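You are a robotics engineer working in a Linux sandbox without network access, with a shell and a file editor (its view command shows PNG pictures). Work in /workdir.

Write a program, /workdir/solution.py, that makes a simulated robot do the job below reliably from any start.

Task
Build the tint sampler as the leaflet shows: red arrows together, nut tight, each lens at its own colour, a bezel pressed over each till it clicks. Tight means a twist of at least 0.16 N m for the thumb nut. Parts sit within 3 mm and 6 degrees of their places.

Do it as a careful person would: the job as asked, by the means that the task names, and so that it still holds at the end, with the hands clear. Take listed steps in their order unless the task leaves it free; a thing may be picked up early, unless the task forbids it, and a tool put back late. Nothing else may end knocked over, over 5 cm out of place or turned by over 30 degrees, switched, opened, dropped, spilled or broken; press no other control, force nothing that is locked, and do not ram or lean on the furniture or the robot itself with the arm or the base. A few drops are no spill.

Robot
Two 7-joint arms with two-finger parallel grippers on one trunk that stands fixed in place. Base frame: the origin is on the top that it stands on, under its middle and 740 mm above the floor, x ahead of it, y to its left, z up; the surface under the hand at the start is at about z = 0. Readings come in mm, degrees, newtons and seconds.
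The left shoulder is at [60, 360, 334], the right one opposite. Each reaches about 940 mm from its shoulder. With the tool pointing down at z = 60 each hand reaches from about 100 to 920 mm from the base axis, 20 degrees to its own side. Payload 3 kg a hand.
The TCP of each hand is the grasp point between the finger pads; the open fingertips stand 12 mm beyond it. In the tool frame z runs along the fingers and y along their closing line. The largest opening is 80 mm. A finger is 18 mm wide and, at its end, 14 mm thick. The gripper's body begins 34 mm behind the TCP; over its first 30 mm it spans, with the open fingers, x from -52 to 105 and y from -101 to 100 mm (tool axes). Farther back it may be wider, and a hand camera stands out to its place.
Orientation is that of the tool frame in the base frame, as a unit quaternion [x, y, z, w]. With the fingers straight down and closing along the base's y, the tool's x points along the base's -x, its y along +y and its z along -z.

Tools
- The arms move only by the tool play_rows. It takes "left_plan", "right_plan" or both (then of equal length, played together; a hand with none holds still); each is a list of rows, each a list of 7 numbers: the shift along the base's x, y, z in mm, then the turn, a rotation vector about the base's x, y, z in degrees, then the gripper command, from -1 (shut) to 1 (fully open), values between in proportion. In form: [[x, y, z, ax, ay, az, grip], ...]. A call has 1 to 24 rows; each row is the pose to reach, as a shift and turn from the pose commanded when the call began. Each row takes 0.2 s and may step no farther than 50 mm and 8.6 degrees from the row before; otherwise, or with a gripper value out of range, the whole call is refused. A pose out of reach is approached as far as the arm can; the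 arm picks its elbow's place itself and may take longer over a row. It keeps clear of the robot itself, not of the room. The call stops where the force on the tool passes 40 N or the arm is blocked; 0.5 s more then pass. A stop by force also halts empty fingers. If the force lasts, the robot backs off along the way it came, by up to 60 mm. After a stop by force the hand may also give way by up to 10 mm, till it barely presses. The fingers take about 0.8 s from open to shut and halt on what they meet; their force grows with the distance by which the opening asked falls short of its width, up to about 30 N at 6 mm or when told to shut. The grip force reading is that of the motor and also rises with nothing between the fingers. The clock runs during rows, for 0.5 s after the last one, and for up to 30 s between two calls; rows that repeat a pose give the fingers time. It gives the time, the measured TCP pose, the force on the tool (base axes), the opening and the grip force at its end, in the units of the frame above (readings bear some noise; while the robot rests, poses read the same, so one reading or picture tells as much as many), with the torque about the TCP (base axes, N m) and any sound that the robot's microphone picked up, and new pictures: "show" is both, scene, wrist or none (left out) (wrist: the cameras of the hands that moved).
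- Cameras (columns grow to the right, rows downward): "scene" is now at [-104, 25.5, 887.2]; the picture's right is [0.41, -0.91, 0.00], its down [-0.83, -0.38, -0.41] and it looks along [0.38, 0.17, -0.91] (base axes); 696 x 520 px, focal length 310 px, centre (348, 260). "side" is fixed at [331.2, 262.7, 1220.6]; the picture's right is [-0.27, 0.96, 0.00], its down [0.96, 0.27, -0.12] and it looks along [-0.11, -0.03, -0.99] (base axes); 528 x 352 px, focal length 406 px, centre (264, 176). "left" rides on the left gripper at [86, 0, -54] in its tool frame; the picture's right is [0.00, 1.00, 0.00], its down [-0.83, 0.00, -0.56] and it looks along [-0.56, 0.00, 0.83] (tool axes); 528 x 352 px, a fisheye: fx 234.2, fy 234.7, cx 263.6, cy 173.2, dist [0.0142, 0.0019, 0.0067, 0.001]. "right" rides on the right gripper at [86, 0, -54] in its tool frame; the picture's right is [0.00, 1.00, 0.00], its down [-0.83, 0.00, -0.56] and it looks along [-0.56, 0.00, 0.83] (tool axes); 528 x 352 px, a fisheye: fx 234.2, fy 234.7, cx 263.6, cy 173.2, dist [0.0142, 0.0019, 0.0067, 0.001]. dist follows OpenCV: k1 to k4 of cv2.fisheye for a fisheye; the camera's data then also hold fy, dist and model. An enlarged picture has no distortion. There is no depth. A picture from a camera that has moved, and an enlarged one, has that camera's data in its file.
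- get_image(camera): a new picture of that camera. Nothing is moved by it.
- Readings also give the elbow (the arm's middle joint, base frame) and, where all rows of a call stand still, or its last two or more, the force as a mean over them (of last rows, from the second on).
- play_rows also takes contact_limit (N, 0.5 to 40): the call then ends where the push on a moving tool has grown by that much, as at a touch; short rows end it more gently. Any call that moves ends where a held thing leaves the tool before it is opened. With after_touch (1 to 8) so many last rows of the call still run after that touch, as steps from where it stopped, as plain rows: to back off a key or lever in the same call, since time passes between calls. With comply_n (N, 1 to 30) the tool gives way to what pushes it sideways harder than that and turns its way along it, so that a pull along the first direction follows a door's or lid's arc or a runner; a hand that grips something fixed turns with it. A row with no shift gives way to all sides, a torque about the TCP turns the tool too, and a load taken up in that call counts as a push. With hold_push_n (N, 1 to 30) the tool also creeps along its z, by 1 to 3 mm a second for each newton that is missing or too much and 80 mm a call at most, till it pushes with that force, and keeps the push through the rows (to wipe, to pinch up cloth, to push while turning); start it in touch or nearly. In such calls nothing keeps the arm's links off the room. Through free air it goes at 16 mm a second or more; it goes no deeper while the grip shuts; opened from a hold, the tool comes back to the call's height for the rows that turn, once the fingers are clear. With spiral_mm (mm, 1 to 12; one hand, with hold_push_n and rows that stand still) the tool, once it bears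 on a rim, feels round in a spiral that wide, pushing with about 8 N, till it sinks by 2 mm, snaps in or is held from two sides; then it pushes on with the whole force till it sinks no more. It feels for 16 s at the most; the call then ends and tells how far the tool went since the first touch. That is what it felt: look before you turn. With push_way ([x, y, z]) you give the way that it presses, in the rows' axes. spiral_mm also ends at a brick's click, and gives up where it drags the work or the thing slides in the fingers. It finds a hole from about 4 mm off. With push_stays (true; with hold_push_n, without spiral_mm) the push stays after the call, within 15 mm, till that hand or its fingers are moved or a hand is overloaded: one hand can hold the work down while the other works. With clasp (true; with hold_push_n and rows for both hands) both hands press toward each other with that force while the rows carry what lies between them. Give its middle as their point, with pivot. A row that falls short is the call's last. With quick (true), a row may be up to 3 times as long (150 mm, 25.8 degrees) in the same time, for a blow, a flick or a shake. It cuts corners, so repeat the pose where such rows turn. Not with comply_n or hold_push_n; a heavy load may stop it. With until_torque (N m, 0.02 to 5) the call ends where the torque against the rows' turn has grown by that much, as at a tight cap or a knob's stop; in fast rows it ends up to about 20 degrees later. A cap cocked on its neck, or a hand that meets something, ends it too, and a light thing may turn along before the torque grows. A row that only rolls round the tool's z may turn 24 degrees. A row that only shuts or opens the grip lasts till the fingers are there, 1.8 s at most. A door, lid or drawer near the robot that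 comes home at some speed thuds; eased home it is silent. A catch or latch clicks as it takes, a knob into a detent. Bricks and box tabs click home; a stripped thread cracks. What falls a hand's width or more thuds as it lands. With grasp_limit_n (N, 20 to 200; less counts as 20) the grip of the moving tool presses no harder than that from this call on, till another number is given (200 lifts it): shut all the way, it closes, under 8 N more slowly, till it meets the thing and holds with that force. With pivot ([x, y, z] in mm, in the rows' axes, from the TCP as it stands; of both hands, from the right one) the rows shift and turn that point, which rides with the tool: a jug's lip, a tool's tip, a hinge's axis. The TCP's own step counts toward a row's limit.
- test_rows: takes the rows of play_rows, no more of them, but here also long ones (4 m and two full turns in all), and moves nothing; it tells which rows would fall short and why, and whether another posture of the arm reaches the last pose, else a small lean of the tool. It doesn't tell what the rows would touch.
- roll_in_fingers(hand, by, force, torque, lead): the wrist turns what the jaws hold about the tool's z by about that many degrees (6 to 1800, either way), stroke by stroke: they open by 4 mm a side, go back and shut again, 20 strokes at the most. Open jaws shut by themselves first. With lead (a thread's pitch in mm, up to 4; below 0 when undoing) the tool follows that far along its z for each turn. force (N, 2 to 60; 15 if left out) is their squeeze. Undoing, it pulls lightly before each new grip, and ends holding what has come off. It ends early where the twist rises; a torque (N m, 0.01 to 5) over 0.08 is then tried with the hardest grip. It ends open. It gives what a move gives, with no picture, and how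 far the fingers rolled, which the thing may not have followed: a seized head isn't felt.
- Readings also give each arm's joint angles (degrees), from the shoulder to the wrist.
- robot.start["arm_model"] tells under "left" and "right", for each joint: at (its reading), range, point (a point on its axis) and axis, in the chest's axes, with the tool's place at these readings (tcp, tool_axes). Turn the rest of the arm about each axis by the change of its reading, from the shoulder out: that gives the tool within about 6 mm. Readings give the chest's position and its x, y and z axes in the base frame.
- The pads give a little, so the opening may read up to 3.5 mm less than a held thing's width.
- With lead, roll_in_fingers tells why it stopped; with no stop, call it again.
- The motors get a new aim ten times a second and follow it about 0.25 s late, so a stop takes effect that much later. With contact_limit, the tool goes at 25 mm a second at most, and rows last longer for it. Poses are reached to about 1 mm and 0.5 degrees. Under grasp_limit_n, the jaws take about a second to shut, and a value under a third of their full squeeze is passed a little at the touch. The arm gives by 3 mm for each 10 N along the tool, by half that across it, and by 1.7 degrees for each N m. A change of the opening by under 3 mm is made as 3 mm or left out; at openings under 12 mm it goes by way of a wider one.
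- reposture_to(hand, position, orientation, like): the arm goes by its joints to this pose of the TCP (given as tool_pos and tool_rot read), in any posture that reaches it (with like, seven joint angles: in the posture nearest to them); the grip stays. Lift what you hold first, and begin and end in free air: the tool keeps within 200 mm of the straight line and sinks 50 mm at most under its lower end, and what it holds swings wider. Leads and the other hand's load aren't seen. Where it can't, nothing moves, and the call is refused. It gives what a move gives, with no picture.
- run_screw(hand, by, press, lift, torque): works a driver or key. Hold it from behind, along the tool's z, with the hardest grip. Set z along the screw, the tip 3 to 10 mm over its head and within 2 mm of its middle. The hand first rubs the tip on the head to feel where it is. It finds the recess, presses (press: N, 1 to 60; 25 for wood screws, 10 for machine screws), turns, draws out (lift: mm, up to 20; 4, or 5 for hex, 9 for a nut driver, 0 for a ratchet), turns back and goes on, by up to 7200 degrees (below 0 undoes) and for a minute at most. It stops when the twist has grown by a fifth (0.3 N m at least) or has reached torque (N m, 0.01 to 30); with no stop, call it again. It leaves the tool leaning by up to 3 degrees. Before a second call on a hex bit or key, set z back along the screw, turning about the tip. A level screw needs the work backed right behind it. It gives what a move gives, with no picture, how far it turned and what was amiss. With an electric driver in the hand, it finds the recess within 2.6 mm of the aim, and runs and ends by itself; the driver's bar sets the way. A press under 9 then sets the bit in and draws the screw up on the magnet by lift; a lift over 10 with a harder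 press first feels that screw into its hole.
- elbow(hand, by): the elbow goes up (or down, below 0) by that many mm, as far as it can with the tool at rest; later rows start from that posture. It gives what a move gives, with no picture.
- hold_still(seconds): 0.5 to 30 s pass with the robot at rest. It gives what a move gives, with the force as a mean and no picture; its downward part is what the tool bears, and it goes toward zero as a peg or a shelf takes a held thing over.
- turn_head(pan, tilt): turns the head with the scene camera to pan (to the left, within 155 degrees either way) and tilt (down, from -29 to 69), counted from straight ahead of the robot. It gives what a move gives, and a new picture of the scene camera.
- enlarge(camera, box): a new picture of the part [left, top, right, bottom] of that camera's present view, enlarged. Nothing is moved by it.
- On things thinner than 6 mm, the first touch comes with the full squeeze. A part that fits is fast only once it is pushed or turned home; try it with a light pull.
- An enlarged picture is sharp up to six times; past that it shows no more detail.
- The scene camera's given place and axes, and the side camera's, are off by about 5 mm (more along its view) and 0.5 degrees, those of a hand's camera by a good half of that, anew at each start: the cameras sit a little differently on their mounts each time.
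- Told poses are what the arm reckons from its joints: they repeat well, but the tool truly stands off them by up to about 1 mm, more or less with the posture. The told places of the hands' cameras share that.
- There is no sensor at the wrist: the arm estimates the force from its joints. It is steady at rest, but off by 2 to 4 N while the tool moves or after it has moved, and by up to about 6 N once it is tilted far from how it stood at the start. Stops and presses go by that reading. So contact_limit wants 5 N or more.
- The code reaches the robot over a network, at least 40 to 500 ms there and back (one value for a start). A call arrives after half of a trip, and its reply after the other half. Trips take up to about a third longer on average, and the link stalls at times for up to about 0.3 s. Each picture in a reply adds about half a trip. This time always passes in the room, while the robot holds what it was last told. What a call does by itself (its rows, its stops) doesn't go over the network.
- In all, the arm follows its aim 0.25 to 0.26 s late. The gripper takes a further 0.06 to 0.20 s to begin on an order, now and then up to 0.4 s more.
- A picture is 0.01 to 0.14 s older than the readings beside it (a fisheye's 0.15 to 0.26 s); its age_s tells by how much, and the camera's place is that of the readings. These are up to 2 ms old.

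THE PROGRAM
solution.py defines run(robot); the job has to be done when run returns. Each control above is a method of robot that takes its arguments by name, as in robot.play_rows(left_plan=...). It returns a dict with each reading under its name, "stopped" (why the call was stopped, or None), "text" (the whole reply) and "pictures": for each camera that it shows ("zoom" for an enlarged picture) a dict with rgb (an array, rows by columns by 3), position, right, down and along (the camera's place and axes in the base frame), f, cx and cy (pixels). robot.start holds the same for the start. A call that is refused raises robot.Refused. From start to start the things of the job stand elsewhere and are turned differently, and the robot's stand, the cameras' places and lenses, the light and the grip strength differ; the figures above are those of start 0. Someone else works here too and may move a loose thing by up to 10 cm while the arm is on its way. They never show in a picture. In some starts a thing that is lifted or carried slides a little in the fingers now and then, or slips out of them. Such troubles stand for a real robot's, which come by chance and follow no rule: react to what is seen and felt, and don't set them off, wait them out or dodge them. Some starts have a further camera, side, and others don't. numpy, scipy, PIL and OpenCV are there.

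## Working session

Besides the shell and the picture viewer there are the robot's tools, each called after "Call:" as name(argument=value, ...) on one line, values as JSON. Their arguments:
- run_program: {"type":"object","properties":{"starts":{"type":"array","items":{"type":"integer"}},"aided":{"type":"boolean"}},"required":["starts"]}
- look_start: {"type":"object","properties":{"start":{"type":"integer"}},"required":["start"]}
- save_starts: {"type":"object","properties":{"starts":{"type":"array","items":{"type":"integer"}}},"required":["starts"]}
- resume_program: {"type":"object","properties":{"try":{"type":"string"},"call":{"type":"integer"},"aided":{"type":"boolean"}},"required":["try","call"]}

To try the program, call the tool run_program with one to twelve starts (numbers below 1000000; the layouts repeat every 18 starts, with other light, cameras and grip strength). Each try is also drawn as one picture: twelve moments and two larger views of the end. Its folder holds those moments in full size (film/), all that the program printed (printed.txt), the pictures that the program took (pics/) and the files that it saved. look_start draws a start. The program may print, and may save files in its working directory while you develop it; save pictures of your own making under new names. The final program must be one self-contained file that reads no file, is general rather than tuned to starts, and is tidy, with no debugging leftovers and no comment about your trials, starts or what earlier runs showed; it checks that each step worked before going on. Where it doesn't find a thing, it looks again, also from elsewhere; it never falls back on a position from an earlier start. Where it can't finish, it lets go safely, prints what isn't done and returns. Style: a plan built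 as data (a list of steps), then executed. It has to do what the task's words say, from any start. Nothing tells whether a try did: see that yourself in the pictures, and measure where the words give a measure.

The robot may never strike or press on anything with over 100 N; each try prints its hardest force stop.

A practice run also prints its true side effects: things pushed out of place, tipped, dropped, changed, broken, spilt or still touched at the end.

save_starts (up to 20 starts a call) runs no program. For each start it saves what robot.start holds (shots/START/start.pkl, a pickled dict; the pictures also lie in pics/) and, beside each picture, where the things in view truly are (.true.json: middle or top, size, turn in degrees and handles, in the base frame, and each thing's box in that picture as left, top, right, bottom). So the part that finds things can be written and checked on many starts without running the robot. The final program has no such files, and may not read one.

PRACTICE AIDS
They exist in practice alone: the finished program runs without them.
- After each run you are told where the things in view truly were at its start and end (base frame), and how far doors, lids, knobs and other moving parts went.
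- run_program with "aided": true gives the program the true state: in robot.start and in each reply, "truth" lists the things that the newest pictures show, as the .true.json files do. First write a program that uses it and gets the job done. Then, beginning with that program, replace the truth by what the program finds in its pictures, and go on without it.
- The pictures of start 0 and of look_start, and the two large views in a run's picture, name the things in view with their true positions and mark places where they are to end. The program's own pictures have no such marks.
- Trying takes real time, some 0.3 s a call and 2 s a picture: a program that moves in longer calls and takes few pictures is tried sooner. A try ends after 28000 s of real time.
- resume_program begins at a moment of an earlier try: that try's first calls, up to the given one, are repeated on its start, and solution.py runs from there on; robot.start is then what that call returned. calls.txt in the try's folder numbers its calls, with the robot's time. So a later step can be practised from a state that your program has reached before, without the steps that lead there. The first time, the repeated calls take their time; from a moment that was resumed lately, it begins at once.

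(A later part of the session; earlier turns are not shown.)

Call:
run_program(starts=[1116,1117,1118,1137,1138,1139,1122,1123,1124,1149,1150,1151])

```text
start 1116: the program ran to its end; ended at 1199 s after 702 calls; force stops 0; side effects: none; picture: runs/059_start1116/film.png
truly, at the start (base frame, mm): sampler foot middle [290.0, 230.0, 29.0], turned -90.0 degrees; lens wheel middle [211.0, 591.0, 12.0], turned 141.0 degrees; tinted lens disc middle [246.0, -30.0, 23.0], turned -88.0 degrees; tinted lens disc middle [180.0, -105.0, 23.0], turned -90.0 degrees; tinted lens disc middle [253.0, -179.0, 23.0], turned -91.0 degrees; tinted lens disc middle [174.0, 32.0, 23.0], turned -85.0 degrees; tinted lens disc middle [180.0, -182.0, 23.0], turned -93.0 degrees; tinted lens disc middle [253.0, -105.0, 23.0], turned -90.0 degrees; tinted lens disc middle [185.0, -39.0, 23.0], turned -85.0 degrees; tinted lens disc middle [247.0, 43.0, 23.0], turned -94.0 degrees; thumb nut middle [442.0, 387.0, 8.0], turned 170.0 degrees; bezel ring middle [74.0, 219.0, 5.0], turned 114.0 degrees; bezel ring middle [424.0, -31.0, 5.0], turned -93.0 degrees; bezel ring middle [103.0, 67.0, 5.0], turned 49.0 degrees; bezel ring middle [399.0, -243.0, 5.0], turned 168.0 degrees; bezel ring middle [417.0, -120.0, 5.0], turned 24.0 degrees
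truly, at the end (base frame, mm): sampler foot middle [290.0, 229.0, 29.0], turned -87.0 degrees; lens wheel middle [290.0, 229.0, 34.0], turned -90.0 degrees; tinted lens disc middle [216.0, 198.0, 29.0], turned -147.0 degrees; tinted lens disc middle [260.0, 155.0, 29.0], turned 75.0 degrees; tinted lens disc middle [321.0, 155.0, 29.0], turned 120.0 degrees; tinted lens disc middle [364.0, 199.0, 29.0], turned -144.0 degrees; tinted lens disc middle [364.0, 260.0, 29.0], turned 178.0 degrees; tinted lens disc middle [320.0, 303.0, 29.0], turned -15.0 degrees; tinted lens disc middle [259.0, 303.0, 29.0], turned -85.0 degrees; tinted lens disc middle [216.0, 259.0, 29.0], turned -20.0 degrees; thumb nut middle [290.0, 229.0, 54.0], turned 6.0 degrees; bezel ring middle [364.0, 260.0, 31.0], turned -93.0 degrees; bezel ring middle [321.0, 155.0, 31.0], turned -91.0 degrees; bezel ring middle [259.0, 303.0, 31.0], turned -146.0 degrees; bezel ring middle [216.0, 198.0, 31.0], turned 2.0 degrees; bezel ring middle [260.0, 155.0, 31.0], turned 27.0 degrees
press a bezel over the green lens: the right hand fell short of its goal
press a bezel over the green lens: reposture_to was refused: it found no way there; nothing moved
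The tint sampler is built.

start 1117: the program ran to its end; ended at 984 s after 501 calls; force stops 0; side effects: none; picture: runs/059_start1117/film.png
truly, at the start (base frame, mm): sampler foot middle [383.0, 177.0, 29.0], turned -90.0 degrees; lens wheel middle [375.0, 586.0, 12.0], turned 61.0 degrees; tinted lens disc middle [300.0, -85.0, 23.0], turned -90.0 degrees; tinted lens disc middle [230.0, -155.0, 23.0], turned -90.0 degrees; tinted lens disc middle [300.0, -225.0, 23.0], turned -90.0 degrees; tinted lens disc middle [230.0, -15.0, 23.0], turned -90.0 degrees; tinted lens disc middle [228.0, -230.0, 23.0], turned -81.0 degrees; tinted lens disc middle [300.0, -155.0, 23.0], turned -90.0 degrees; tinted lens disc middle [237.0, -90.0, 23.0], turned -95.0 degrees; tinted lens disc middle [300.0, -15.0, 23.0], turned -90.0 degrees; thumb nut middle [423.0, 365.0, 8.0], turned -12.0 degrees; bezel ring middle [449.0, 6.0, 5.0], turned -89.0 degrees; bezel ring middle [168.0, 59.0, 5.0], turned -162.0 degrees; bezel ring middle [634.0, -235.0, 5.0], turned -143.0 degrees; bezel ring middle [93.0, -97.0, 5.0], turned -17.0 degrees; bezel ring middle [482.0, -117.0, 5.0], turned 136.0 degrees
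truly, at the end (base frame, mm): sampler foot middle [383.0, 177.0, 29.0], turned -90.0 degrees; lens wheel middle [383.0, 177.0, 34.0], turned -90.0 degrees; tinted lens disc middle [309.0, 146.0, 29.0], turned -149.0 degrees; tinted lens disc middle [352.0, 103.0, 29.0], turned -114.0 degrees; tinted lens disc middle [413.0, 103.0, 29.0], turned -149.0 degrees; tinted lens disc middle [456.0, 146.0, 29.0], turned -44.0 degrees; tinted lens disc middle [457.0, 207.0, 29.0], turned 12.0 degrees; tinted lens disc middle [413.0, 251.0, 29.0], turned -104.0 degrees; tinted lens disc middle [353.0, 251.0, 29.0], turned 116.0 degrees; tinted lens disc middle [309.0, 208.0, 29.0], turned -104.0 degrees; thumb nut middle [383.0, 177.0, 54.0], turned -179.0 degrees; bezel ring middle [414.0, 251.0, 31.0], turned -90.0 degrees; bezel ring middle [352.0, 251.0, 31.0], turned -147.0 degrees; bezel ring middle [309.0, 208.0, 31.0], turned -56.0 degrees; bezel ring middle [457.0, 208.0, 31.0], turned -30.0 degrees; bezel ring middle [457.0, 147.0, 31.0], turned 152.0 degrees
The tint sampler is built.

start 1118: the program ran to its end; ended at 923 s after 474 calls; force stops 0; side effects: none; picture: runs/059_start1118/film.png
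truly, at the start (base frame, mm): sampler foot middle [340.0, 180.0, 29.0], turned -90.0 degrees; lens wheel middle [403.0, 507.0, 12.0], turned 179.0 degrees; tinted lens disc middle [300.0, -85.0, 23.0], turned -90.0 degrees; tinted lens disc middle [227.0, -151.0, 23.0], turned -88.0 degrees; tinted lens disc middle [301.0, -226.0, 23.0], turned -88.0 degrees; tinted lens disc middle [238.0, -11.0, 23.0], turned -113.0 degrees; tinted lens disc middle [227.0, -228.0, 23.0], turned -94.0 degrees; tinted lens disc middle [296.0, -158.0, 23.0], turned -81.0 degrees; tinted lens disc middle [230.0, -85.0, 23.0], turned -99.0 degrees; tinted lens disc middle [300.0, -15.0, 23.0], turned -90.0 degrees; thumb nut middle [455.0, 336.0, 8.0], turned -85.0 degrees; bezel ring middle [399.0, 6.0, 5.0], turned -5.0 degrees; bezel ring middle [129.0, 68.0, 5.0], turned -114.0 degrees; bezel ring middle [401.0, -324.0, 5.0], turned 94.0 degrees; bezel ring middle [399.0, -107.0, 5.0], turned 165.0 degrees; bezel ring middle [490.0, -15.0, 5.0], turned 155.0 degrees
truly, at the end (base frame, mm): sampler foot middle [339.0, 180.0, 29.0], turned -90.0 degrees; lens wheel middle [339.0, 180.0, 34.0], turned -89.0 degrees; tinted lens disc middle [266.0, 148.0, 29.0], turned 31.0 degrees; tinted lens disc middle [311.0, 106.0, 29.0], turned -103.0 degrees; tinted lens disc middle [372.0, 107.0, 29.0], turned 31.0 degrees; tinted lens disc middle [414.0, 151.0, 29.0], turned 54.0 degrees; tinted lens disc middle [413.0, 213.0, 29.0], turned -49.0 degrees; tinted lens disc middle [368.0, 255.0, 29.0], turned -4.0 degrees; tinted lens disc middle [307.0, 253.0, 29.0], turned -68.0 degrees; tinted lens disc middle [265.0, 209.0, 29.0], turned 76.0 degrees; thumb nut middle [339.0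, 180.0, 54.0], turned 108.0 degrees; bezel ring middle [368.0, 255.0, 31.0], turned -1.0 degrees; bezel ring middle [412.0, 213.0, 31.0], turned -177.0 degrees; bezel ring middle [310.0, 106.0, 31.0], turned 153.0 degrees; bezel ring middle [414.0, 151.0, 31.0], turned -179.0 degrees; bezel ring middle [307.0, 253.0, 31.0], turned -175.0 degrees
The tint sampler is built.

start 1137: the program ran to its end; ended at 1180 s after 529 calls; force stops 0; side effects: none; picture: runs/059_start1137/film.png
truly, at the start (base frame, mm): sampler foot middle [340.0, 180.0, 29.0], turned -90.0 degrees; lens wheel middle [262.0, 570.0, 12.0], turned 131.0 degrees; tinted lens disc middle [293.0, -89.0, 23.0], turned -94.0 degrees; tinted lens disc middle [230.0, -155.0, 23.0], turned -90.0 degrees; tinted lens disc middle [300.0, -225.0, 23.0], turned -90.0 degrees; tinted lens disc middle [236.0, -16.0, 23.0], turned -87.0 degrees; tinted lens disc middle [230.0, -225.0, 23.0], turned -90.0 degrees; tinted lens disc middle [308.0, -148.0, 23.0], turned -90.0 degrees; tinted lens disc middle [230.0, -85.0, 23.0], turned -90.0 degrees; tinted lens disc middle [294.0, -23.0, 23.0], turned -93.0 degrees; thumb nut middle [499.0, 396.0, 8.0], turned -46.0 degrees; bezel ring middle [385.0, -328.0, 5.0], turned 53.0 degrees; bezel ring middle [99.0, 175.0, 5.0], turned 147.0 degrees; bezel ring middle [490.0, -354.0, 5.0], turned -98.0 degrees; bezel ring middle [116.0, -160.0, 5.0], turned -95.0 degrees; bezel ring middle [416.0, -11.0, 5.0], turned 13.0 degrees
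truly, at the end (base frame, mm): sampler foot middle [339.0, 180.0, 29.0], turned -90.0 degrees; lens wheel middle [339.0, 180.0, 34.0], turned -89.0 degrees; tinted lens disc middle [266.0, 149.0, 29.0], turned 117.0 degrees; tinted lens disc middle [310.0, 106.0, 29.0], turned -118.0 degrees; tinted lens disc middle [370.0, 107.0, 29.0], turned -44.0 degrees; tinted lens disc middle [414.0, 151.0, 29.0], turned 140.0 degrees; tinted lens disc middle [413.0, 212.0, 29.0], turned -88.0 degrees; tinted lens disc middle [369.0, 255.0, 29.0], turned -13.0 degrees; tinted lens disc middle [308.0, 254.0, 29.0], turned 32.0 degrees; tinted lens disc middle [265.0, 210.0, 29.0], turned -107.0 degrees; thumb nut middle [339.0, 180.0, 54.0], turned -74.0 degrees; bezel ring middle [369.0, 255.0, 31.0], turned 57.0 degrees; bezel ring middle [308.0, 254.0, 31.0], turned 28.0 degrees; bezel ring middle [266.0, 149.0, 31.0], turned 32.0 degrees; bezel ring middle [413.0, 212.0, 31.0], turned 94.0 degrees; bezel ring middle [414.0, 151.0, 31.0], turned 30.0 degrees
press a bezel over the green lens: the bezel did not click
The tint sampler is built.

start 1138: the program ran to its end; ended at 1628 s after 787 calls; force stops 0; side effects: none; picture: runs/059_start1138/film.png
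truly, at the start (base frame, mm): sampler foot middle [340.0, 180.0, 29.0], turned -90.0 degrees; lens wheel middle [263.0, 585.0, 12.0], turned -98.0 degrees; tinted lens disc middle [300.0, -85.0, 23.0], turned -90.0 degrees; tinted lens disc middle [227.0, -153.0, 23.0], turned -80.0 degrees; tinted lens disc middle [303.0, -230.0, 23.0], turned -97.0 degrees; tinted lens disc middle [236.0, -10.0, 23.0], turned -85.0 degrees; tinted lens disc middle [230.0, -225.0, 23.0], turned -90.0 degrees; tinted lens disc middle [305.0, -154.0, 23.0], turned -97.0 degrees; tinted lens disc middle [234.0, -91.0, 23.0], turned -92.0 degrees; tinted lens disc middle [296.0, -8.0, 23.0], turned -85.0 degrees; thumb nut middle [333.0, 392.0, 8.0], turned 131.0 degrees; bezel ring middle [355.0, -367.0, 5.0], turned 36.0 degrees; bezel ring middle [112.0, 82.0, 5.0], turned -117.0 degrees; bezel ring middle [658.0, -192.0, 5.0], turned -105.0 degrees; bezel ring middle [381.0, -235.0, 5.0], turned -115.0 degrees; bezel ring middle [394.0, -1.0, 5.0], turned 47.0 degrees
truly, at the end (base frame, mm): sampler foot middle [339.0, 180.0, 29.0], turned -90.0 degrees; lens wheel middle [339.0, 180.0, 34.0], turned -91.0 degrees; tinted lens disc middle [264.0, 152.0, 29.0], turned 31.0 degrees; tinted lens disc middle [306.0, 108.0, 29.0], turned -113.0 degrees; tinted lens disc middle [367.0, 106.0, 29.0], turned 22.0 degrees; tinted lens disc middle [412.0, 148.0, 29.0], turned 78.0 degrees; tinted lens disc middle [413.0, 209.0, 29.0], turned -105.0 degrees; tinted lens disc middle [371.0, 253.0, 29.0], turned -129.0 degrees; tinted lens disc middle [310.0, 255.0, 29.0], turned -72.0 degrees; tinted lens disc middle [266.0, 213.0, 29.0], turned -131.0 degrees; thumb nut middle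 [339.0, 180.0, 54.0], turned -60.0 degrees; bezel ring middle [266.0, 213.0, 31.0], turned -31.0 degrees; bezel ring middle [371.0, 253.0, 31.0], turned -179.0 degrees; bezel ring middle [413.0, 209.0, 31.0], turned 30.0 degrees; bezel ring middle [306.0, 107.0, 31.0], turned -178.0 degrees; bezel ring middle [412.0, 148.0, 31.0], turned -32.0 degrees
put the wheel on the foot, arrows together: the wheel has shifted in the fingers
seat the pink lens: the left arm did not reach its posture: stopped (left hand): the held thing left the tool; the commanded pose is now the measured one
seat the pink lens: the pink lens has to be taken another way
seat the blue lens: the left arm did not reach its posture: stopped (left hand): the held thing left the tool; the commanded pose is now the measured one
press a bezel over the brown lens: the right arm did not reach its posture: stopped (right hand): the held thing left the tool; the commanded pose is now the measured one
press a bezel over the brown lens: the bezel did not click
The tint sampler is built.

start 1139: the program ran to its end; ended at 1057 s after 570 calls; force stops 0; side effects: none; picture: runs/059_start1139/film.png
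truly, at the start (base frame, mm): sampler foot middle [362.0, 161.0, 29.0], turned -93.0 degrees; lens wheel middle [317.0, 513.0, 12.0], turned -170.0 degrees; tinted lens disc middle [294.0, -83.0, 23.0], turned -96.0 degrees; tinted lens disc middle [231.0, -158.0, 23.0], turned -95.0 degrees; tinted lens disc middle [296.0, -220.0, 23.0], turned -89.0 degrees; tinted lens disc middle [230.0, -15.0, 23.0], turned -90.0 degrees; tinted lens disc middle [225.0, -230.0, 23.0], turned -90.0 degrees; tinted lens disc middle [300.0, -155.0, 23.0], turned -90.0 degrees; tinted lens disc middle [230.0, -85.0, 23.0], turned -90.0 degrees; tinted lens disc middle [296.0, -18.0, 23.0], turned -89.0 degrees; thumb nut middle [415.0, 344.0, 8.0], turned -40.0 degrees; bezel ring middle [123.0, -99.0, 5.0], turned -69.0 degrees; bezel ring middle [116.0, 167.0, 5.0], turned -168.0 degrees; bezel ring middle [370.0, -44.0, 5.0], turned -175.0 degrees; bezel ring middle [577.0, -223.0, 5.0], turned -63.0 degrees; bezel ring middle [450.0, -38.0, 5.0], turned 171.0 degrees
truly, at the end (base frame, mm): sampler foot middle [361.0, 161.0, 29.0], turned -92.0 degrees; lens wheel middle [361.0, 161.0, 34.0], turned -95.0 degrees; tinted lens disc middle [285.0, 138.0, 29.0], turned -159.0 degrees; tinted lens disc middle [324.0, 91.0, 29.0], turned -113.0 degrees; tinted lens disc middle [385.0, 85.0, 29.0], turned -62.0 degrees; tinted lens disc middle [432.0, 124.0, 29.0], turned 134.0 degrees; tinted lens disc middle [438.0, 185.0, 29.0], turned -2.0 degrees; tinted lens disc middle [399.0, 232.0, 29.0], turned -107.0 degrees; tinted lens disc middle [338.0, 237.0, 29.0], turned 117.0 degrees; tinted lens disc middle [291.0, 199.0, 29.0], turned -107.0 degrees; thumb nut middle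 [361.0, 161.0, 54.0], turned 142.0 degrees; bezel ring middle [438.0, 185.0, 31.0], turned -67.0 degrees; bezel ring middle [337.0, 238.0, 31.0], turned 145.0 degrees; bezel ring middle [398.0, 232.0, 31.0], turned 171.0 degrees; bezel ring middle [285.0, 138.0, 31.0], turned 25.0 degrees; bezel ring middle [432.0, 124.0, 31.0], turned 110.0 degrees
The tint sampler is built.

start 1122: the program ran to its end; ended at 4005 s after 1404 calls; force stops 0; side effects: none; picture: runs/059_start1122/film.png
truly, at the start (base frame, mm): sampler foot middle [340.0, 180.0, 29.0], turned -90.0 degrees; lens wheel middle [342.0, 540.0, 12.0], turned 104.0 degrees; tinted lens disc middle [307.0, -87.0, 23.0], turned -86.0 degrees; tinted lens disc middle [231.0, -148.0, 23.0], turned -94.0 degrees; tinted lens disc middle [300.0, -225.0, 23.0], turned -90.0 degrees; tinted lens disc middle [231.0, -17.0, 23.0], turned -96.0 degrees; tinted lens disc middle [231.0, -226.0, 23.0], turned -94.0 degrees; tinted lens disc middle [295.0, -152.0, 23.0], turned -89.0 degrees; tinted lens disc middle [230.0, -85.0, 23.0], turned -90.0 degrees; tinted lens disc middle [295.0, -18.0, 23.0], turned -98.0 degrees; thumb nut middle [518.0, 292.0, 8.0], turned 105.0 degrees; bezel ring middle [541.0, -62.0, 5.0], turned -129.0 degrees; bezel ring middle [386.0, -87.0, 5.0], turned -90.0 degrees; bezel ring middle [457.0, -246.0, 5.0], turned -69.0 degrees; bezel ring middle [347.0, -302.0, 5.0], turned -107.0 degrees; bezel ring middle [427.0, -1.0, 5.0], turned 142.0 degrees
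truly, at the end (base frame, mm): sampler foot middle [340.0, 180.0, 29.0], turned -90.0 degrees; lens wheel middle [340.0, 180.0, 34.0], turned -90.0 degrees; tinted lens disc middle [307.0, -87.0, 23.0], turned -86.0 degrees; tinted lens disc middle [231.0, -148.0, 23.0], turned -94.0 degrees; tinted lens disc middle [300.0, -225.0, 23.0], turned -90.0 degrees; tinted lens disc middle [231.0, -17.0, 23.0], turned -96.0 degrees; tinted lens disc middle [231.0, -226.0, 23.0], turned -94.0 degrees; tinted lens disc middle [295.0, -152.0, 23.0], turned -89.0 degrees; tinted lens disc middle [230.0, -85.0, 23.0], turned -90.0 degrees; tinted lens disc middle [295.0, -18.0, 23.0], turned -98.0 degrees; thumb nut middle [342.0, 173.0, 59.0], turned -130.0 degrees; bezel ring middle [541.0, -62.0, 5.0], turned -129.0 degrees; bezel ring middle [386.0, -87.0, 5.0], turned -90.0 degrees; bezel ring middle [457.0, -246.0, 5.0], turned -69.0 degrees; bezel ring middle [347.0, -302.0, 5.0], turned -107.0 degrees; bezel ring middle [427.0, -1.0, 5.0], turned 142.0 degrees
screw the thumb nut tight: the nut is not where it was
screw the thumb nut tight: the nut is not where it was
screw the thumb nut tight: the nut is not where it was
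screw the thumb nut tight: the nut is not where it was
screw the thumb nut tight: the nut is not where it was
screw the thumb nut tight: the nut is not where it was
screw the thumb nut tight: the nut is not where it was
screw the thumb nut tight: the nut is not where it was
screw the thumb nut tight: the nut is not where it was
screw the thumb nut tight: the nut is not where it was
screw the thumb nut tight: the nut is not where it was
screw the thumb nut tight: the nut is not where it was
screw the thumb nut tight: the nut is not where it was
screw the thumb nut tight: the nut is not where it was
screw the thumb nut tight: the nut is not where it was
screw the thumb nut tight: the nut is not where it was
screw the thumb nut tight: the nut is not where it was
screw the thumb nut tight: the nut is not where it was
screw the thumb nut tight: the nut is not where it was
screw the thumb nut tight: the nut is not where it was
Not done: screw the thumb nut tight; seat the yellow lens; seat the orange lens; seat the brown lens; seat the grey lens; seat the pink lens; seat the purple lens; seat the blue lens; seat the green lens; press a bezel over the yellow lens; press a bezel over the orange lens; press a bezel over the brown lens; press a bezel over the grey lens; press a bezel over the pink lens; press a bezel over the purple lens; press a bezel over the blue lens; press a bezel over the green lens; leave the sampler facing as it did

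start 1123: the program ran to its end; ended at 1099 s after 573 calls; force stops 0; side effects: none; picture: runs/059_start1123/film.png
truly, at the start (base frame, mm): sampler foot middle [393.0, 170.0, 29.0], turned 90.0 degrees; lens wheel middle [273.0, 562.0, 12.0], turned 17.0 degrees; tinted lens disc middle [295.0, -79.0, 23.0], turned -89.0 degrees; tinted lens disc middle [238.0, -149.0, 23.0], turned -86.0 degrees; tinted lens disc middle [300.0, -225.0, 23.0], turned -90.0 degrees; tinted lens disc middle [234.0, -10.0, 23.0], turned -95.0 degrees; tinted lens disc middle [234.0, -226.0, 23.0], turned -105.0 degrees; tinted lens disc middle [306.0, -152.0, 23.0], turned -92.0 degrees; tinted lens disc middle [223.0, -86.0, 23.0], turned -89.0 degrees; tinted lens disc middle [305.0, -14.0, 23.0], turned -88.0 degrees; thumb nut middle [489.0, 484.0, 8.0], turned 23.0 degrees; bezel ring middle [375.0, 0.0, 5.0], turned -90.0 degrees; bezel ring middle [195.0, 184.0, 5.0], turned 103.0 degrees; bezel ring middle [412.0, -90.0, 5.0], turned 119.0 degrees; bezel ring middle [94.0, -165.0, 5.0], turned 93.0 degrees; bezel ring middle [629.0, -211.0, 5.0], turned -156.0 degrees
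truly, at the end (base frame, mm): sampler foot middle [392.0, 170.0, 29.0], turned 90.0 degrees; lens wheel middle [392.0, 171.0, 34.0], turned 88.0 degrees; tinted lens disc middle [466.0, 200.0, 29.0], turned 30.0 degrees; tinted lens disc middle [424.0, 244.0, 29.0], turned -12.0 degrees; tinted lens disc middle [363.0, 245.0, 29.0], turned -61.0 degrees; tinted lens disc middle [319.0, 203.0, 29.0], turned -52.0 degrees; tinted lens disc middle [317.0, 142.0, 29.0], turned 0.0 degrees; tinted lens disc middle [359.0, 97.0, 29.0], turned -109.0 degrees; tinted lens disc middle [421.0, 96.0, 29.0], turned -150.0 degrees; tinted lens disc middle [465.0, 138.0, 29.0], turned -14.0 degrees; thumb nut middle [392.0, 170.0, 54.0], turned 104.0 degrees; bezel ring middle [359.0, 98.0, 31.0], turned 1.0 degrees; bezel ring middle [467.0, 199.0, 31.0], turned 60.0 degrees; bezel ring middle [363.0, 245.0, 31.0], turned 60.0 degrees; bezel ring middle [317.0, 142.0, 31.0], turned 63.0 degrees; bezel ring middle [319.0, 203.0, 31.0], turned -65.0 degrees
The tint sampler is built.

start 1124: the program ran to its end; ended at 2084 s after 960 calls; force stops 0; side effects: none; picture: runs/059_start1124/film.png
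truly, at the start (base frame, mm): sampler foot middle [248.0, 257.0, 29.0], turned -91.0 degrees; lens wheel middle [178.0, 681.0, 12.0], turned 8.0 degrees; tinted lens disc middle [205.0, 8.0, 23.0], turned -95.0 degrees; tinted lens disc middle [140.0, -62.0, 23.0], turned -96.0 degrees; tinted lens disc middle [200.0, -125.0, 23.0], turned -90.0 degrees; tinted lens disc middle [124.0, 76.0, 23.0], turned -86.0 degrees; tinted lens disc middle [126.0, -123.0, 23.0], turned -90.0 degrees; tinted lens disc middle [205.0, -61.0, 23.0], turned -85.0 degrees; tinted lens disc middle [130.0, 15.0, 23.0], turned -90.0 degrees; tinted lens disc middle [196.0, 79.0, 23.0], turned -99.0 degrees; thumb nut middle [274.0, 473.0, 8.0], turned 99.0 degrees; bezel ring middle [423.0, 54.0, 5.0], turned -24.0 degrees; bezel ring middle [254.0, -19.0, 5.0], turned 93.0 degrees; bezel ring middle [-32.0, 162.0, 5.0], turned -119.0 degrees; bezel ring middle [288.0, -110.0, 5.0], turned -87.0 degrees; bezel ring middle [334.0, -31.0, 5.0], turned -77.0 degrees
truly, at the end (base frame, mm): sampler foot middle [275.0, 307.0, 29.0], turned -85.0 degrees; lens wheel middle [275.0, 307.0, 34.0], turned -86.0 degrees; tinted lens disc middle [204.0, 271.0, 29.0], turned -105.0 degrees; tinted lens disc middle [250.0, 231.0, 29.0], turned -30.0 degrees; tinted lens disc middle [311.0, 236.0, 29.0], turned 49.0 degrees; tinted lens disc middle [350.0, 282.0, 29.0], turned 179.0 degrees; tinted lens disc middle [346.0, 343.0, 29.0], turned 168.0 degrees; tinted lens disc middle [300.0, 383.0, 29.0], turned 83.0 degrees; tinted lens disc middle [239.0, 379.0, 29.0], turned 123.0 degrees; tinted lens disc middle [199.0, 332.0, 29.0], turned 84.0 degrees; thumb nut middle [275.0, 307.0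, 54.0], turned 148.0 degrees; bezel ring middle [250.0, 232.0, 31.0], turned 65.0 degrees; bezel ring middle [239.0, 379.0, 31.0], turned -27.0 degrees; bezel ring middle [346.0, 343.0, 31.0], turned -179.0 degrees; bezel ring middle [203.0, 272.0, 31.0], turned -118.0 degrees; bezel ring middle [351.0, 282.0, 31.0], turned 1.0 degrees
put the wheel on the foot, arrows together: the foot is not where it was
seat the yellow lens: the left arm did not reach its posture: stopped (left hand): the held thing left the tool; the commanded pose is now the measured one
seat the yellow lens: the grey lens is not where it was
seat the brown lens: the right arm did not reach its posture: stopped (right hand): the held thing left the tool; the commanded pose is now the measured one
press a bezel over the green lens: there is no clear route for the left arm
press a bezel over the green lens: there is no clear route for the left arm
press a bezel over the green lens: the right hand stopped: stopped in row 4 (right hand): the held thing left the tool; the commanded pose is now the measured one
The tint sampler is built.

start 1149: the program ran to its end; ended at 1248 s after 656 calls; force stops 1, the hardest at 40 N; side effects: none; picture: runs/059_start1149/film.png
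truly, at the start (base frame, mm): sampler foot middle [297.0, 261.0, 29.0], turned -93.0 degrees; lens wheel middle [353.0, 638.0, 12.0], turned 158.0 degrees; tinted lens disc middle [304.0, 17.0, 23.0], turned -85.0 degrees; tinted lens disc middle [233.0, -52.0, 23.0], turned -86.0 degrees; tinted lens disc middle [300.0, -125.0, 23.0], turned -90.0 degrees; tinted lens disc middle [230.0, 85.0, 23.0], turned -90.0 degrees; tinted lens disc middle [230.0, -125.0, 23.0], turned -90.0 degrees; tinted lens disc middle [293.0, -60.0, 23.0], turned -84.0 degrees; tinted lens disc middle [237.0, 10.0, 23.0], turned -98.0 degrees; tinted lens disc middle [297.0, 90.0, 23.0], turned -88.0 degrees; thumb nut middle [469.0, 359.0, 8.0], turned 132.0 degrees; bezel ring middle [417.0, 64.0, 5.0], turned -43.0 degrees; bezel ring middle [454.0, -207.0, 5.0], turned -151.0 degrees; bezel ring middle [314.0, -244.0, 5.0], turned -1.0 degrees; bezel ring middle [476.0, -45.0, 5.0], turned -166.0 degrees; bezel ring middle [592.0, -79.0, 5.0], turned -136.0 degrees
truly, at the end (base frame, mm): sampler foot middle [297.0, 261.0, 29.0], turned -89.0 degrees; lens wheel middle [297.0, 261.0, 34.0], turned -91.0 degrees; tinted lens disc middle [222.0, 232.0, 29.0], turned -151.0 degrees; tinted lens disc middle [264.0, 188.0, 29.0], turned -7.0 degrees; tinted lens disc middle [326.0, 186.0, 29.0], turned -150.0 degrees; tinted lens disc middle [370.0, 229.0, 29.0], turned 45.0 degrees; tinted lens disc middle [371.0, 290.0, 29.0], turned -176.0 degrees; tinted lens disc middle [329.0, 335.0, 29.0], turned -19.0 degrees; tinted lens disc middle [268.0, 336.0, 29.0], turned -78.0 degrees; tinted lens disc middle [223.0, 293.0, 29.0], turned -98.0 degrees; thumb nut middle [297.0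, 261.0, 54.0], turned -16.0 degrees; bezel ring middle [326.0, 186.0, 31.0], turned -125.0 degrees; bezel ring middle [224.0, 293.0, 31.0], turned -61.0 degrees; bezel ring middle [329.0, 334.0, 31.0], turned 58.0 degrees; bezel ring middle [265.0, 188.0, 31.0], turned -28.0 degrees; bezel ring middle [370.0, 229.0, 31.0], turned -118.0 degrees
press a bezel over the orange lens: the bezel did not click
press a bezel over the pink lens: the bezel is not where it was
The tint sampler is built.

start 1150: the program ran to its end; ended at 925 s after 494 calls; force stops 0; side effects: none; picture: runs/059_start1150/film.png
truly, at the start (base frame, mm): sampler foot middle [340.0, 180.0, 29.0], turned -90.0 degrees; lens wheel middle [369.0, 545.0, 12.0], turned -74.0 degrees; tinted lens disc middle [300.0, -85.0, 23.0], turned -90.0 degrees; tinted lens disc middle [223.0, -148.0, 23.0], turned -94.0 degrees; tinted lens disc middle [299.0, -229.0, 23.0], turned -94.0 degrees; tinted lens disc middle [230.0, -15.0, 23.0], turned -90.0 degrees; tinted lens disc middle [233.0, -228.0, 23.0], turned -93.0 degrees; tinted lens disc middle [295.0, -156.0, 23.0], turned -92.0 degrees; tinted lens disc middle [230.0, -85.0, 23.0], turned -90.0 degrees; tinted lens disc middle [303.0, -19.0, 23.0], turned -92.0 degrees; thumb nut middle [506.0, 244.0, 8.0], turned 2.0 degrees; bezel ring middle [380.0, -3.0, 5.0], turned -89.0 degrees; bezel ring middle [375.0, -80.0, 5.0], turned -90.0 degrees; bezel ring middle [398.0, -294.0, 5.0], turned -166.0 degrees; bezel ring middle [512.0, -153.0, 5.0], turned -73.0 degrees; bezel ring middle [621.0, -237.0, 5.0], turned -3.0 degrees
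truly, at the end (base frame, mm): sampler foot middle [339.0, 180.0, 29.0], turned -90.0 degrees; lens wheel middle [339.0, 180.0, 34.0], turned -92.0 degrees; tinted lens disc middle [265.0, 152.0, 29.0], turned 28.0 degrees; tinted lens disc middle [307.0, 107.0, 29.0], turned -111.0 degrees; tinted lens disc middle [368.0, 105.0, 29.0], turned 9.0 degrees; tinted lens disc middle [412.0, 147.0, 29.0], turned 133.0 degrees; tinted lens disc middle [414.0, 208.0, 29.0], turned -109.0 degrees; tinted lens disc middle [373.0, 252.0, 29.0], turned -19.0 degrees; tinted lens disc middle [311.0, 255.0, 29.0], turned -62.0 degrees; tinted lens disc middle [267.0, 213.0, 29.0], turned -18.0 degrees; thumb nut middle [339.0, 180.0, 54.0], turned -26.0 degrees; bezel ring middle [311.0, 255.0, 31.0], turned -89.0 degrees; bezel ring middle [373.0, 253.0, 31.0], turned 60.0 degrees; bezel ring middle [306.0, 107.0, 31.0], turned 148.0 degrees; bezel ring middle [267.0, 213.0, 31.0], turned -89.0 degrees; bezel ring middle [265.0, 152.0, 31.0], turned 87.0 degrees
The tint sampler is built.

start 1151: the program ran to its end; ended at 3830 s after 1350 calls; force stops 0; side effects: none; picture: runs/059_start1151/film.png
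truly, at the start (base frame, mm): sampler foot middle [361.0, 164.0, 29.0], turned -91.0 degrees; lens wheel middle [269.0, 512.0, 12.0], turned 108.0 degrees; tinted lens disc middle [295.0, -87.0, 23.0], turned -91.0 degrees; tinted lens disc middle [230.0, -155.0, 23.0], turned -90.0 degrees; tinted lens disc middle [297.0, -222.0, 23.0], turned -90.0 degrees; tinted lens disc middle [227.0, -18.0, 23.0], turned -81.0 degrees; tinted lens disc middle [232.0, -229.0, 23.0], turned -96.0 degrees; tinted lens disc middle [300.0, -155.0, 23.0], turned -90.0 degrees; tinted lens disc middle [230.0, -85.0, 23.0], turned -90.0 degrees; tinted lens disc middle [295.0, -11.0, 23.0], turned -96.0 degrees; thumb nut middle [452.0, 325.0, 8.0], turned -92.0 degrees; bezel ring middle [114.0, -211.0, 5.0], turned 159.0 degrees; bezel ring middle [355.0, -291.0, 5.0], turned -108.0 degrees; bezel ring middle [141.0, -33.0, 5.0], turned -22.0 degrees; bezel ring middle [247.0, -370.0, 5.0], turned 65.0 degrees; bezel ring middle [414.0, -81.0, 5.0], turned -70.0 degrees
truly, at the end (base frame, mm): sampler foot middle [361.0, 164.0, 29.0], turned -91.0 degrees; lens wheel middle [361.0, 164.0, 34.0], turned -92.0 degrees; tinted lens disc middle [295.0, -87.0, 23.0], turned -91.0 degrees; tinted lens disc middle [230.0, -155.0, 23.0], turned -90.0 degrees; tinted lens disc middle [297.0, -222.0, 23.0], turned -90.0 degrees; tinted lens disc middle [227.0, -18.0, 23.0], turned -81.0 degrees; tinted lens disc middle [232.0, -229.0, 23.0], turned -96.0 degrees; tinted lens disc middle [300.0, -155.0, 23.0], turned -90.0 degrees; tinted lens disc middle [230.0, -85.0, 23.0], turned -90.0 degrees; tinted lens disc middle [295.0, -11.0, 23.0], turned -96.0 degrees; thumb nut middle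 [355.0, 160.0, 59.0], turned -166.0 degrees; bezel ring middle [114.0, -211.0, 5.0], turned 159.0 degrees; bezel ring middle [355.0, -291.0, 5.0], turned -108.0 degrees; bezel ring middle [141.0, -33.0, 5.0], turned -22.0 degrees; bezel ring middle [247.0, -370.0, 5.0], turned 65.0 degrees; bezel ring middle [414.0, -81.0, 5.0], turned -70.0 degrees
screw the thumb nut tight: the nut is not where it was
screw the thumb nut tight: the nut is not where it was
screw the thumb nut tight: the nut is not where it was
screw the thumb nut tight: the nut is not where it was
screw the thumb nut tight: the nut is not where it was
screw the thumb nut tight: the nut is not where it was
screw the thumb nut tight: the nut is not where it was
screw the thumb nut tight: the nut is not where it was
screw the thumb nut tight: the nut is not where it was
screw the thumb nut tight: the nut has come off the stud
screw the thumb nut tight: the nut is not where it was
screw the thumb nut tight: the nut is not where it was
screw the thumb nut tight: the nut is not where it was
screw the thumb nut tight: the nut is not where it was
screw the thumb nut tight: the nut is not where it was
screw the thumb nut tight: the nut is not where it was
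screw the thumb nut tight: the nut is not where it was
screw the thumb nut tight: the nut is not where it was
screw the thumb nut tight: the nut is not where it was
screw the thumb nut tight: the nut is not where it was
Not done: screw the thumb nut tight; seat the yellow lens; seat the orange lens; seat the brown lens; seat the grey lens; seat the pink lens; seat the purple lens; seat the blue lens; seat the green lens; press a bezel over the yellow lens; press a bezel over the orange lens; press a bezel over the brown lens; press a bezel over the grey lens; press a bezel over the pink lens; press a bezel over the purple lens; press a bezel over the blue lens; press a bezel over the green lens; leave the sampler facing as it did
```

```bash
cd /workdir && ls runs/059_start1122 && head -150 runs/059_start1122/calls.txt | cut -c1-200
```

```text
calls.txt
film
film.png
pics
printed.txt
solution.py
1 1.1 s play_rows
2 2.8 s play_rows
3 4.2 s play_rows
4 5.5 s play_rows
5 7.3 s reposture_to
6 12.1 s reposture_to
7 14.4 s reposture_to
8 19.7 s reposture_to
9 20.1 s enlarge
10 20.7 s enlarge
11 22.6 s turn_head
12 24.0 s enlarge
13 24.8 s enlarge
14 25.8 s enlarge
15 27.1 s enlarge
16 28.6 s enlarge
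17 30.0 s enlarge
18 31.4 s enlarge
19 32.8 s enlarge
20 34.2 s enlarge
21 35.7 s enlarge
22 41.4 s reposture_to
23 44.6 s reposture_to
24 45.0 s get_image
25 48.8 s reposture_to
26 53.1 s reposture_to
27 57.0 s reposture_to
28 58.5 s play_rows
29 58.8 s get_image
30 62.4 s play_rows
31 65.5 s play_rows
32 67.0 s play_rows
33 68.4 s play_rows
34 71.9 s reposture_to
35 73.7 s reposture_to
36 74.1 s enlarge
37 75.8 s play_rows
38 78.7 s play_rows
39 83.7 s play_rows
40 85.4 s play_rows
41 86.9 s play_rows
42 87.3 s get_image
43 91.2 s reposture_to
44 94.1 s reposture_to
45 94.5 s enlarge
46 100.3 s play_rows
47 103.6 s play_rows
48 105.0 s play_rows
49 106.5 s play_rows
50 109.5 s reposture_to
51 110.8 s play_rows
52 111.1 s enlarge
53 113.4 s play_rows
54 118.5 s play_rows
55 122.1 s play_rows
56 123.8 s play_rows
57 125.2 s play_rows
58 129.9 s reposture_to
59 134.3 s reposture_to
60 135.6 s play_rows
61 136.0 s enlarge
62 141.2 s reposture_to
63 142.5 s play_rows
64 142.9 s enlarge
65 150.9 s reposture_to
66 155.0 s reposture_to
67 156.3 s turn_head
68 157.2 s enlarge
69 158.2 s enlarge
70 161.4 s enlarge
71 164.7 s enlarge
72 167.9 s enlarge
73 171.1 s enlarge
74 174.3 s enlarge
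75 177.6 s enlarge
76 181.0 s enlarge
77 187.6 s reposture_to
78 187.9 s get_image
79 188.6 s enlarge
80 189.7 s enlarge
81 193.2 s enlarge
82 196.4 s enlarge
83 200.0 s enlarge
84 206.7 s reposture_to
85 210.5 s reposture_to
86 210.9 s get_image
87 211.6 s enlarge
88 214.9 s enlarge
89 218.3 s enlarge
90 221.6 s enlarge
91 228.5 s reposture_to
92 232.5 s reposture_to
93 235.6 s reposture_to
94 235.9 s get_image
95 236.6 s enlarge
96 237.7 s enlarge
97 240.8 s enlarge
98 244.1 s enlarge
99 247.5 s enlarge
100 250.8 s enlarge
101 254.1 s enlarge
102 260.0 s reposture_to
103 264.1 s reposture_to
104 268.1 s reposture_to
105 271.0 s reposture_to
106 271.4 s get_image
107 272.0 s enlarge
108 273.0 s enlarge
109 276.3 s enlarge
110 279.4 s enlarge
111 282.7 s enlarge
112 286.1 s enlarge
113 289.3 s enlarge
114 294.9 s reposture_to
115 299.2 s reposture_to
116 302.8 s reposture_to
117 303.2 s get_image
118 303.9 s enlarge
119 307.2 s enlarge
120 313.8 s reposture_to
121 317.5 s reposture_to
122 317.9 s get_image
123 318.6 s enlarge
124 322.0 s enlarge
125 328.2 s reposture_to
126 331.3 s reposture_to
127 332.8 s play_rows
128 333.2 s enlarge
129 337.4 s reposture_to
130 338.8 s play_rows
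131 339.2 s enlarge
132 348.4 s reposture_to
133 353.2 s reposture_to
134 354.6 s turn_head
135 355.6 s enlarge
136 356.7 s enlarge
137 360.0 s enlarge
138 363.3 s enlarge
139 366.6 s enlarge
140 369.8 s enlarge
141 372.6 s enlarge
142 375.8 s enlarge
143 378.9 s enlarge
144 385.6 s reposture_to
145 385.9 s get_image
146 386.6 s enlarge
147 387.6 s enlarge
148 390.8 s enlarge
149 394.0 s enlarge
150 397.5 s enlarge
```

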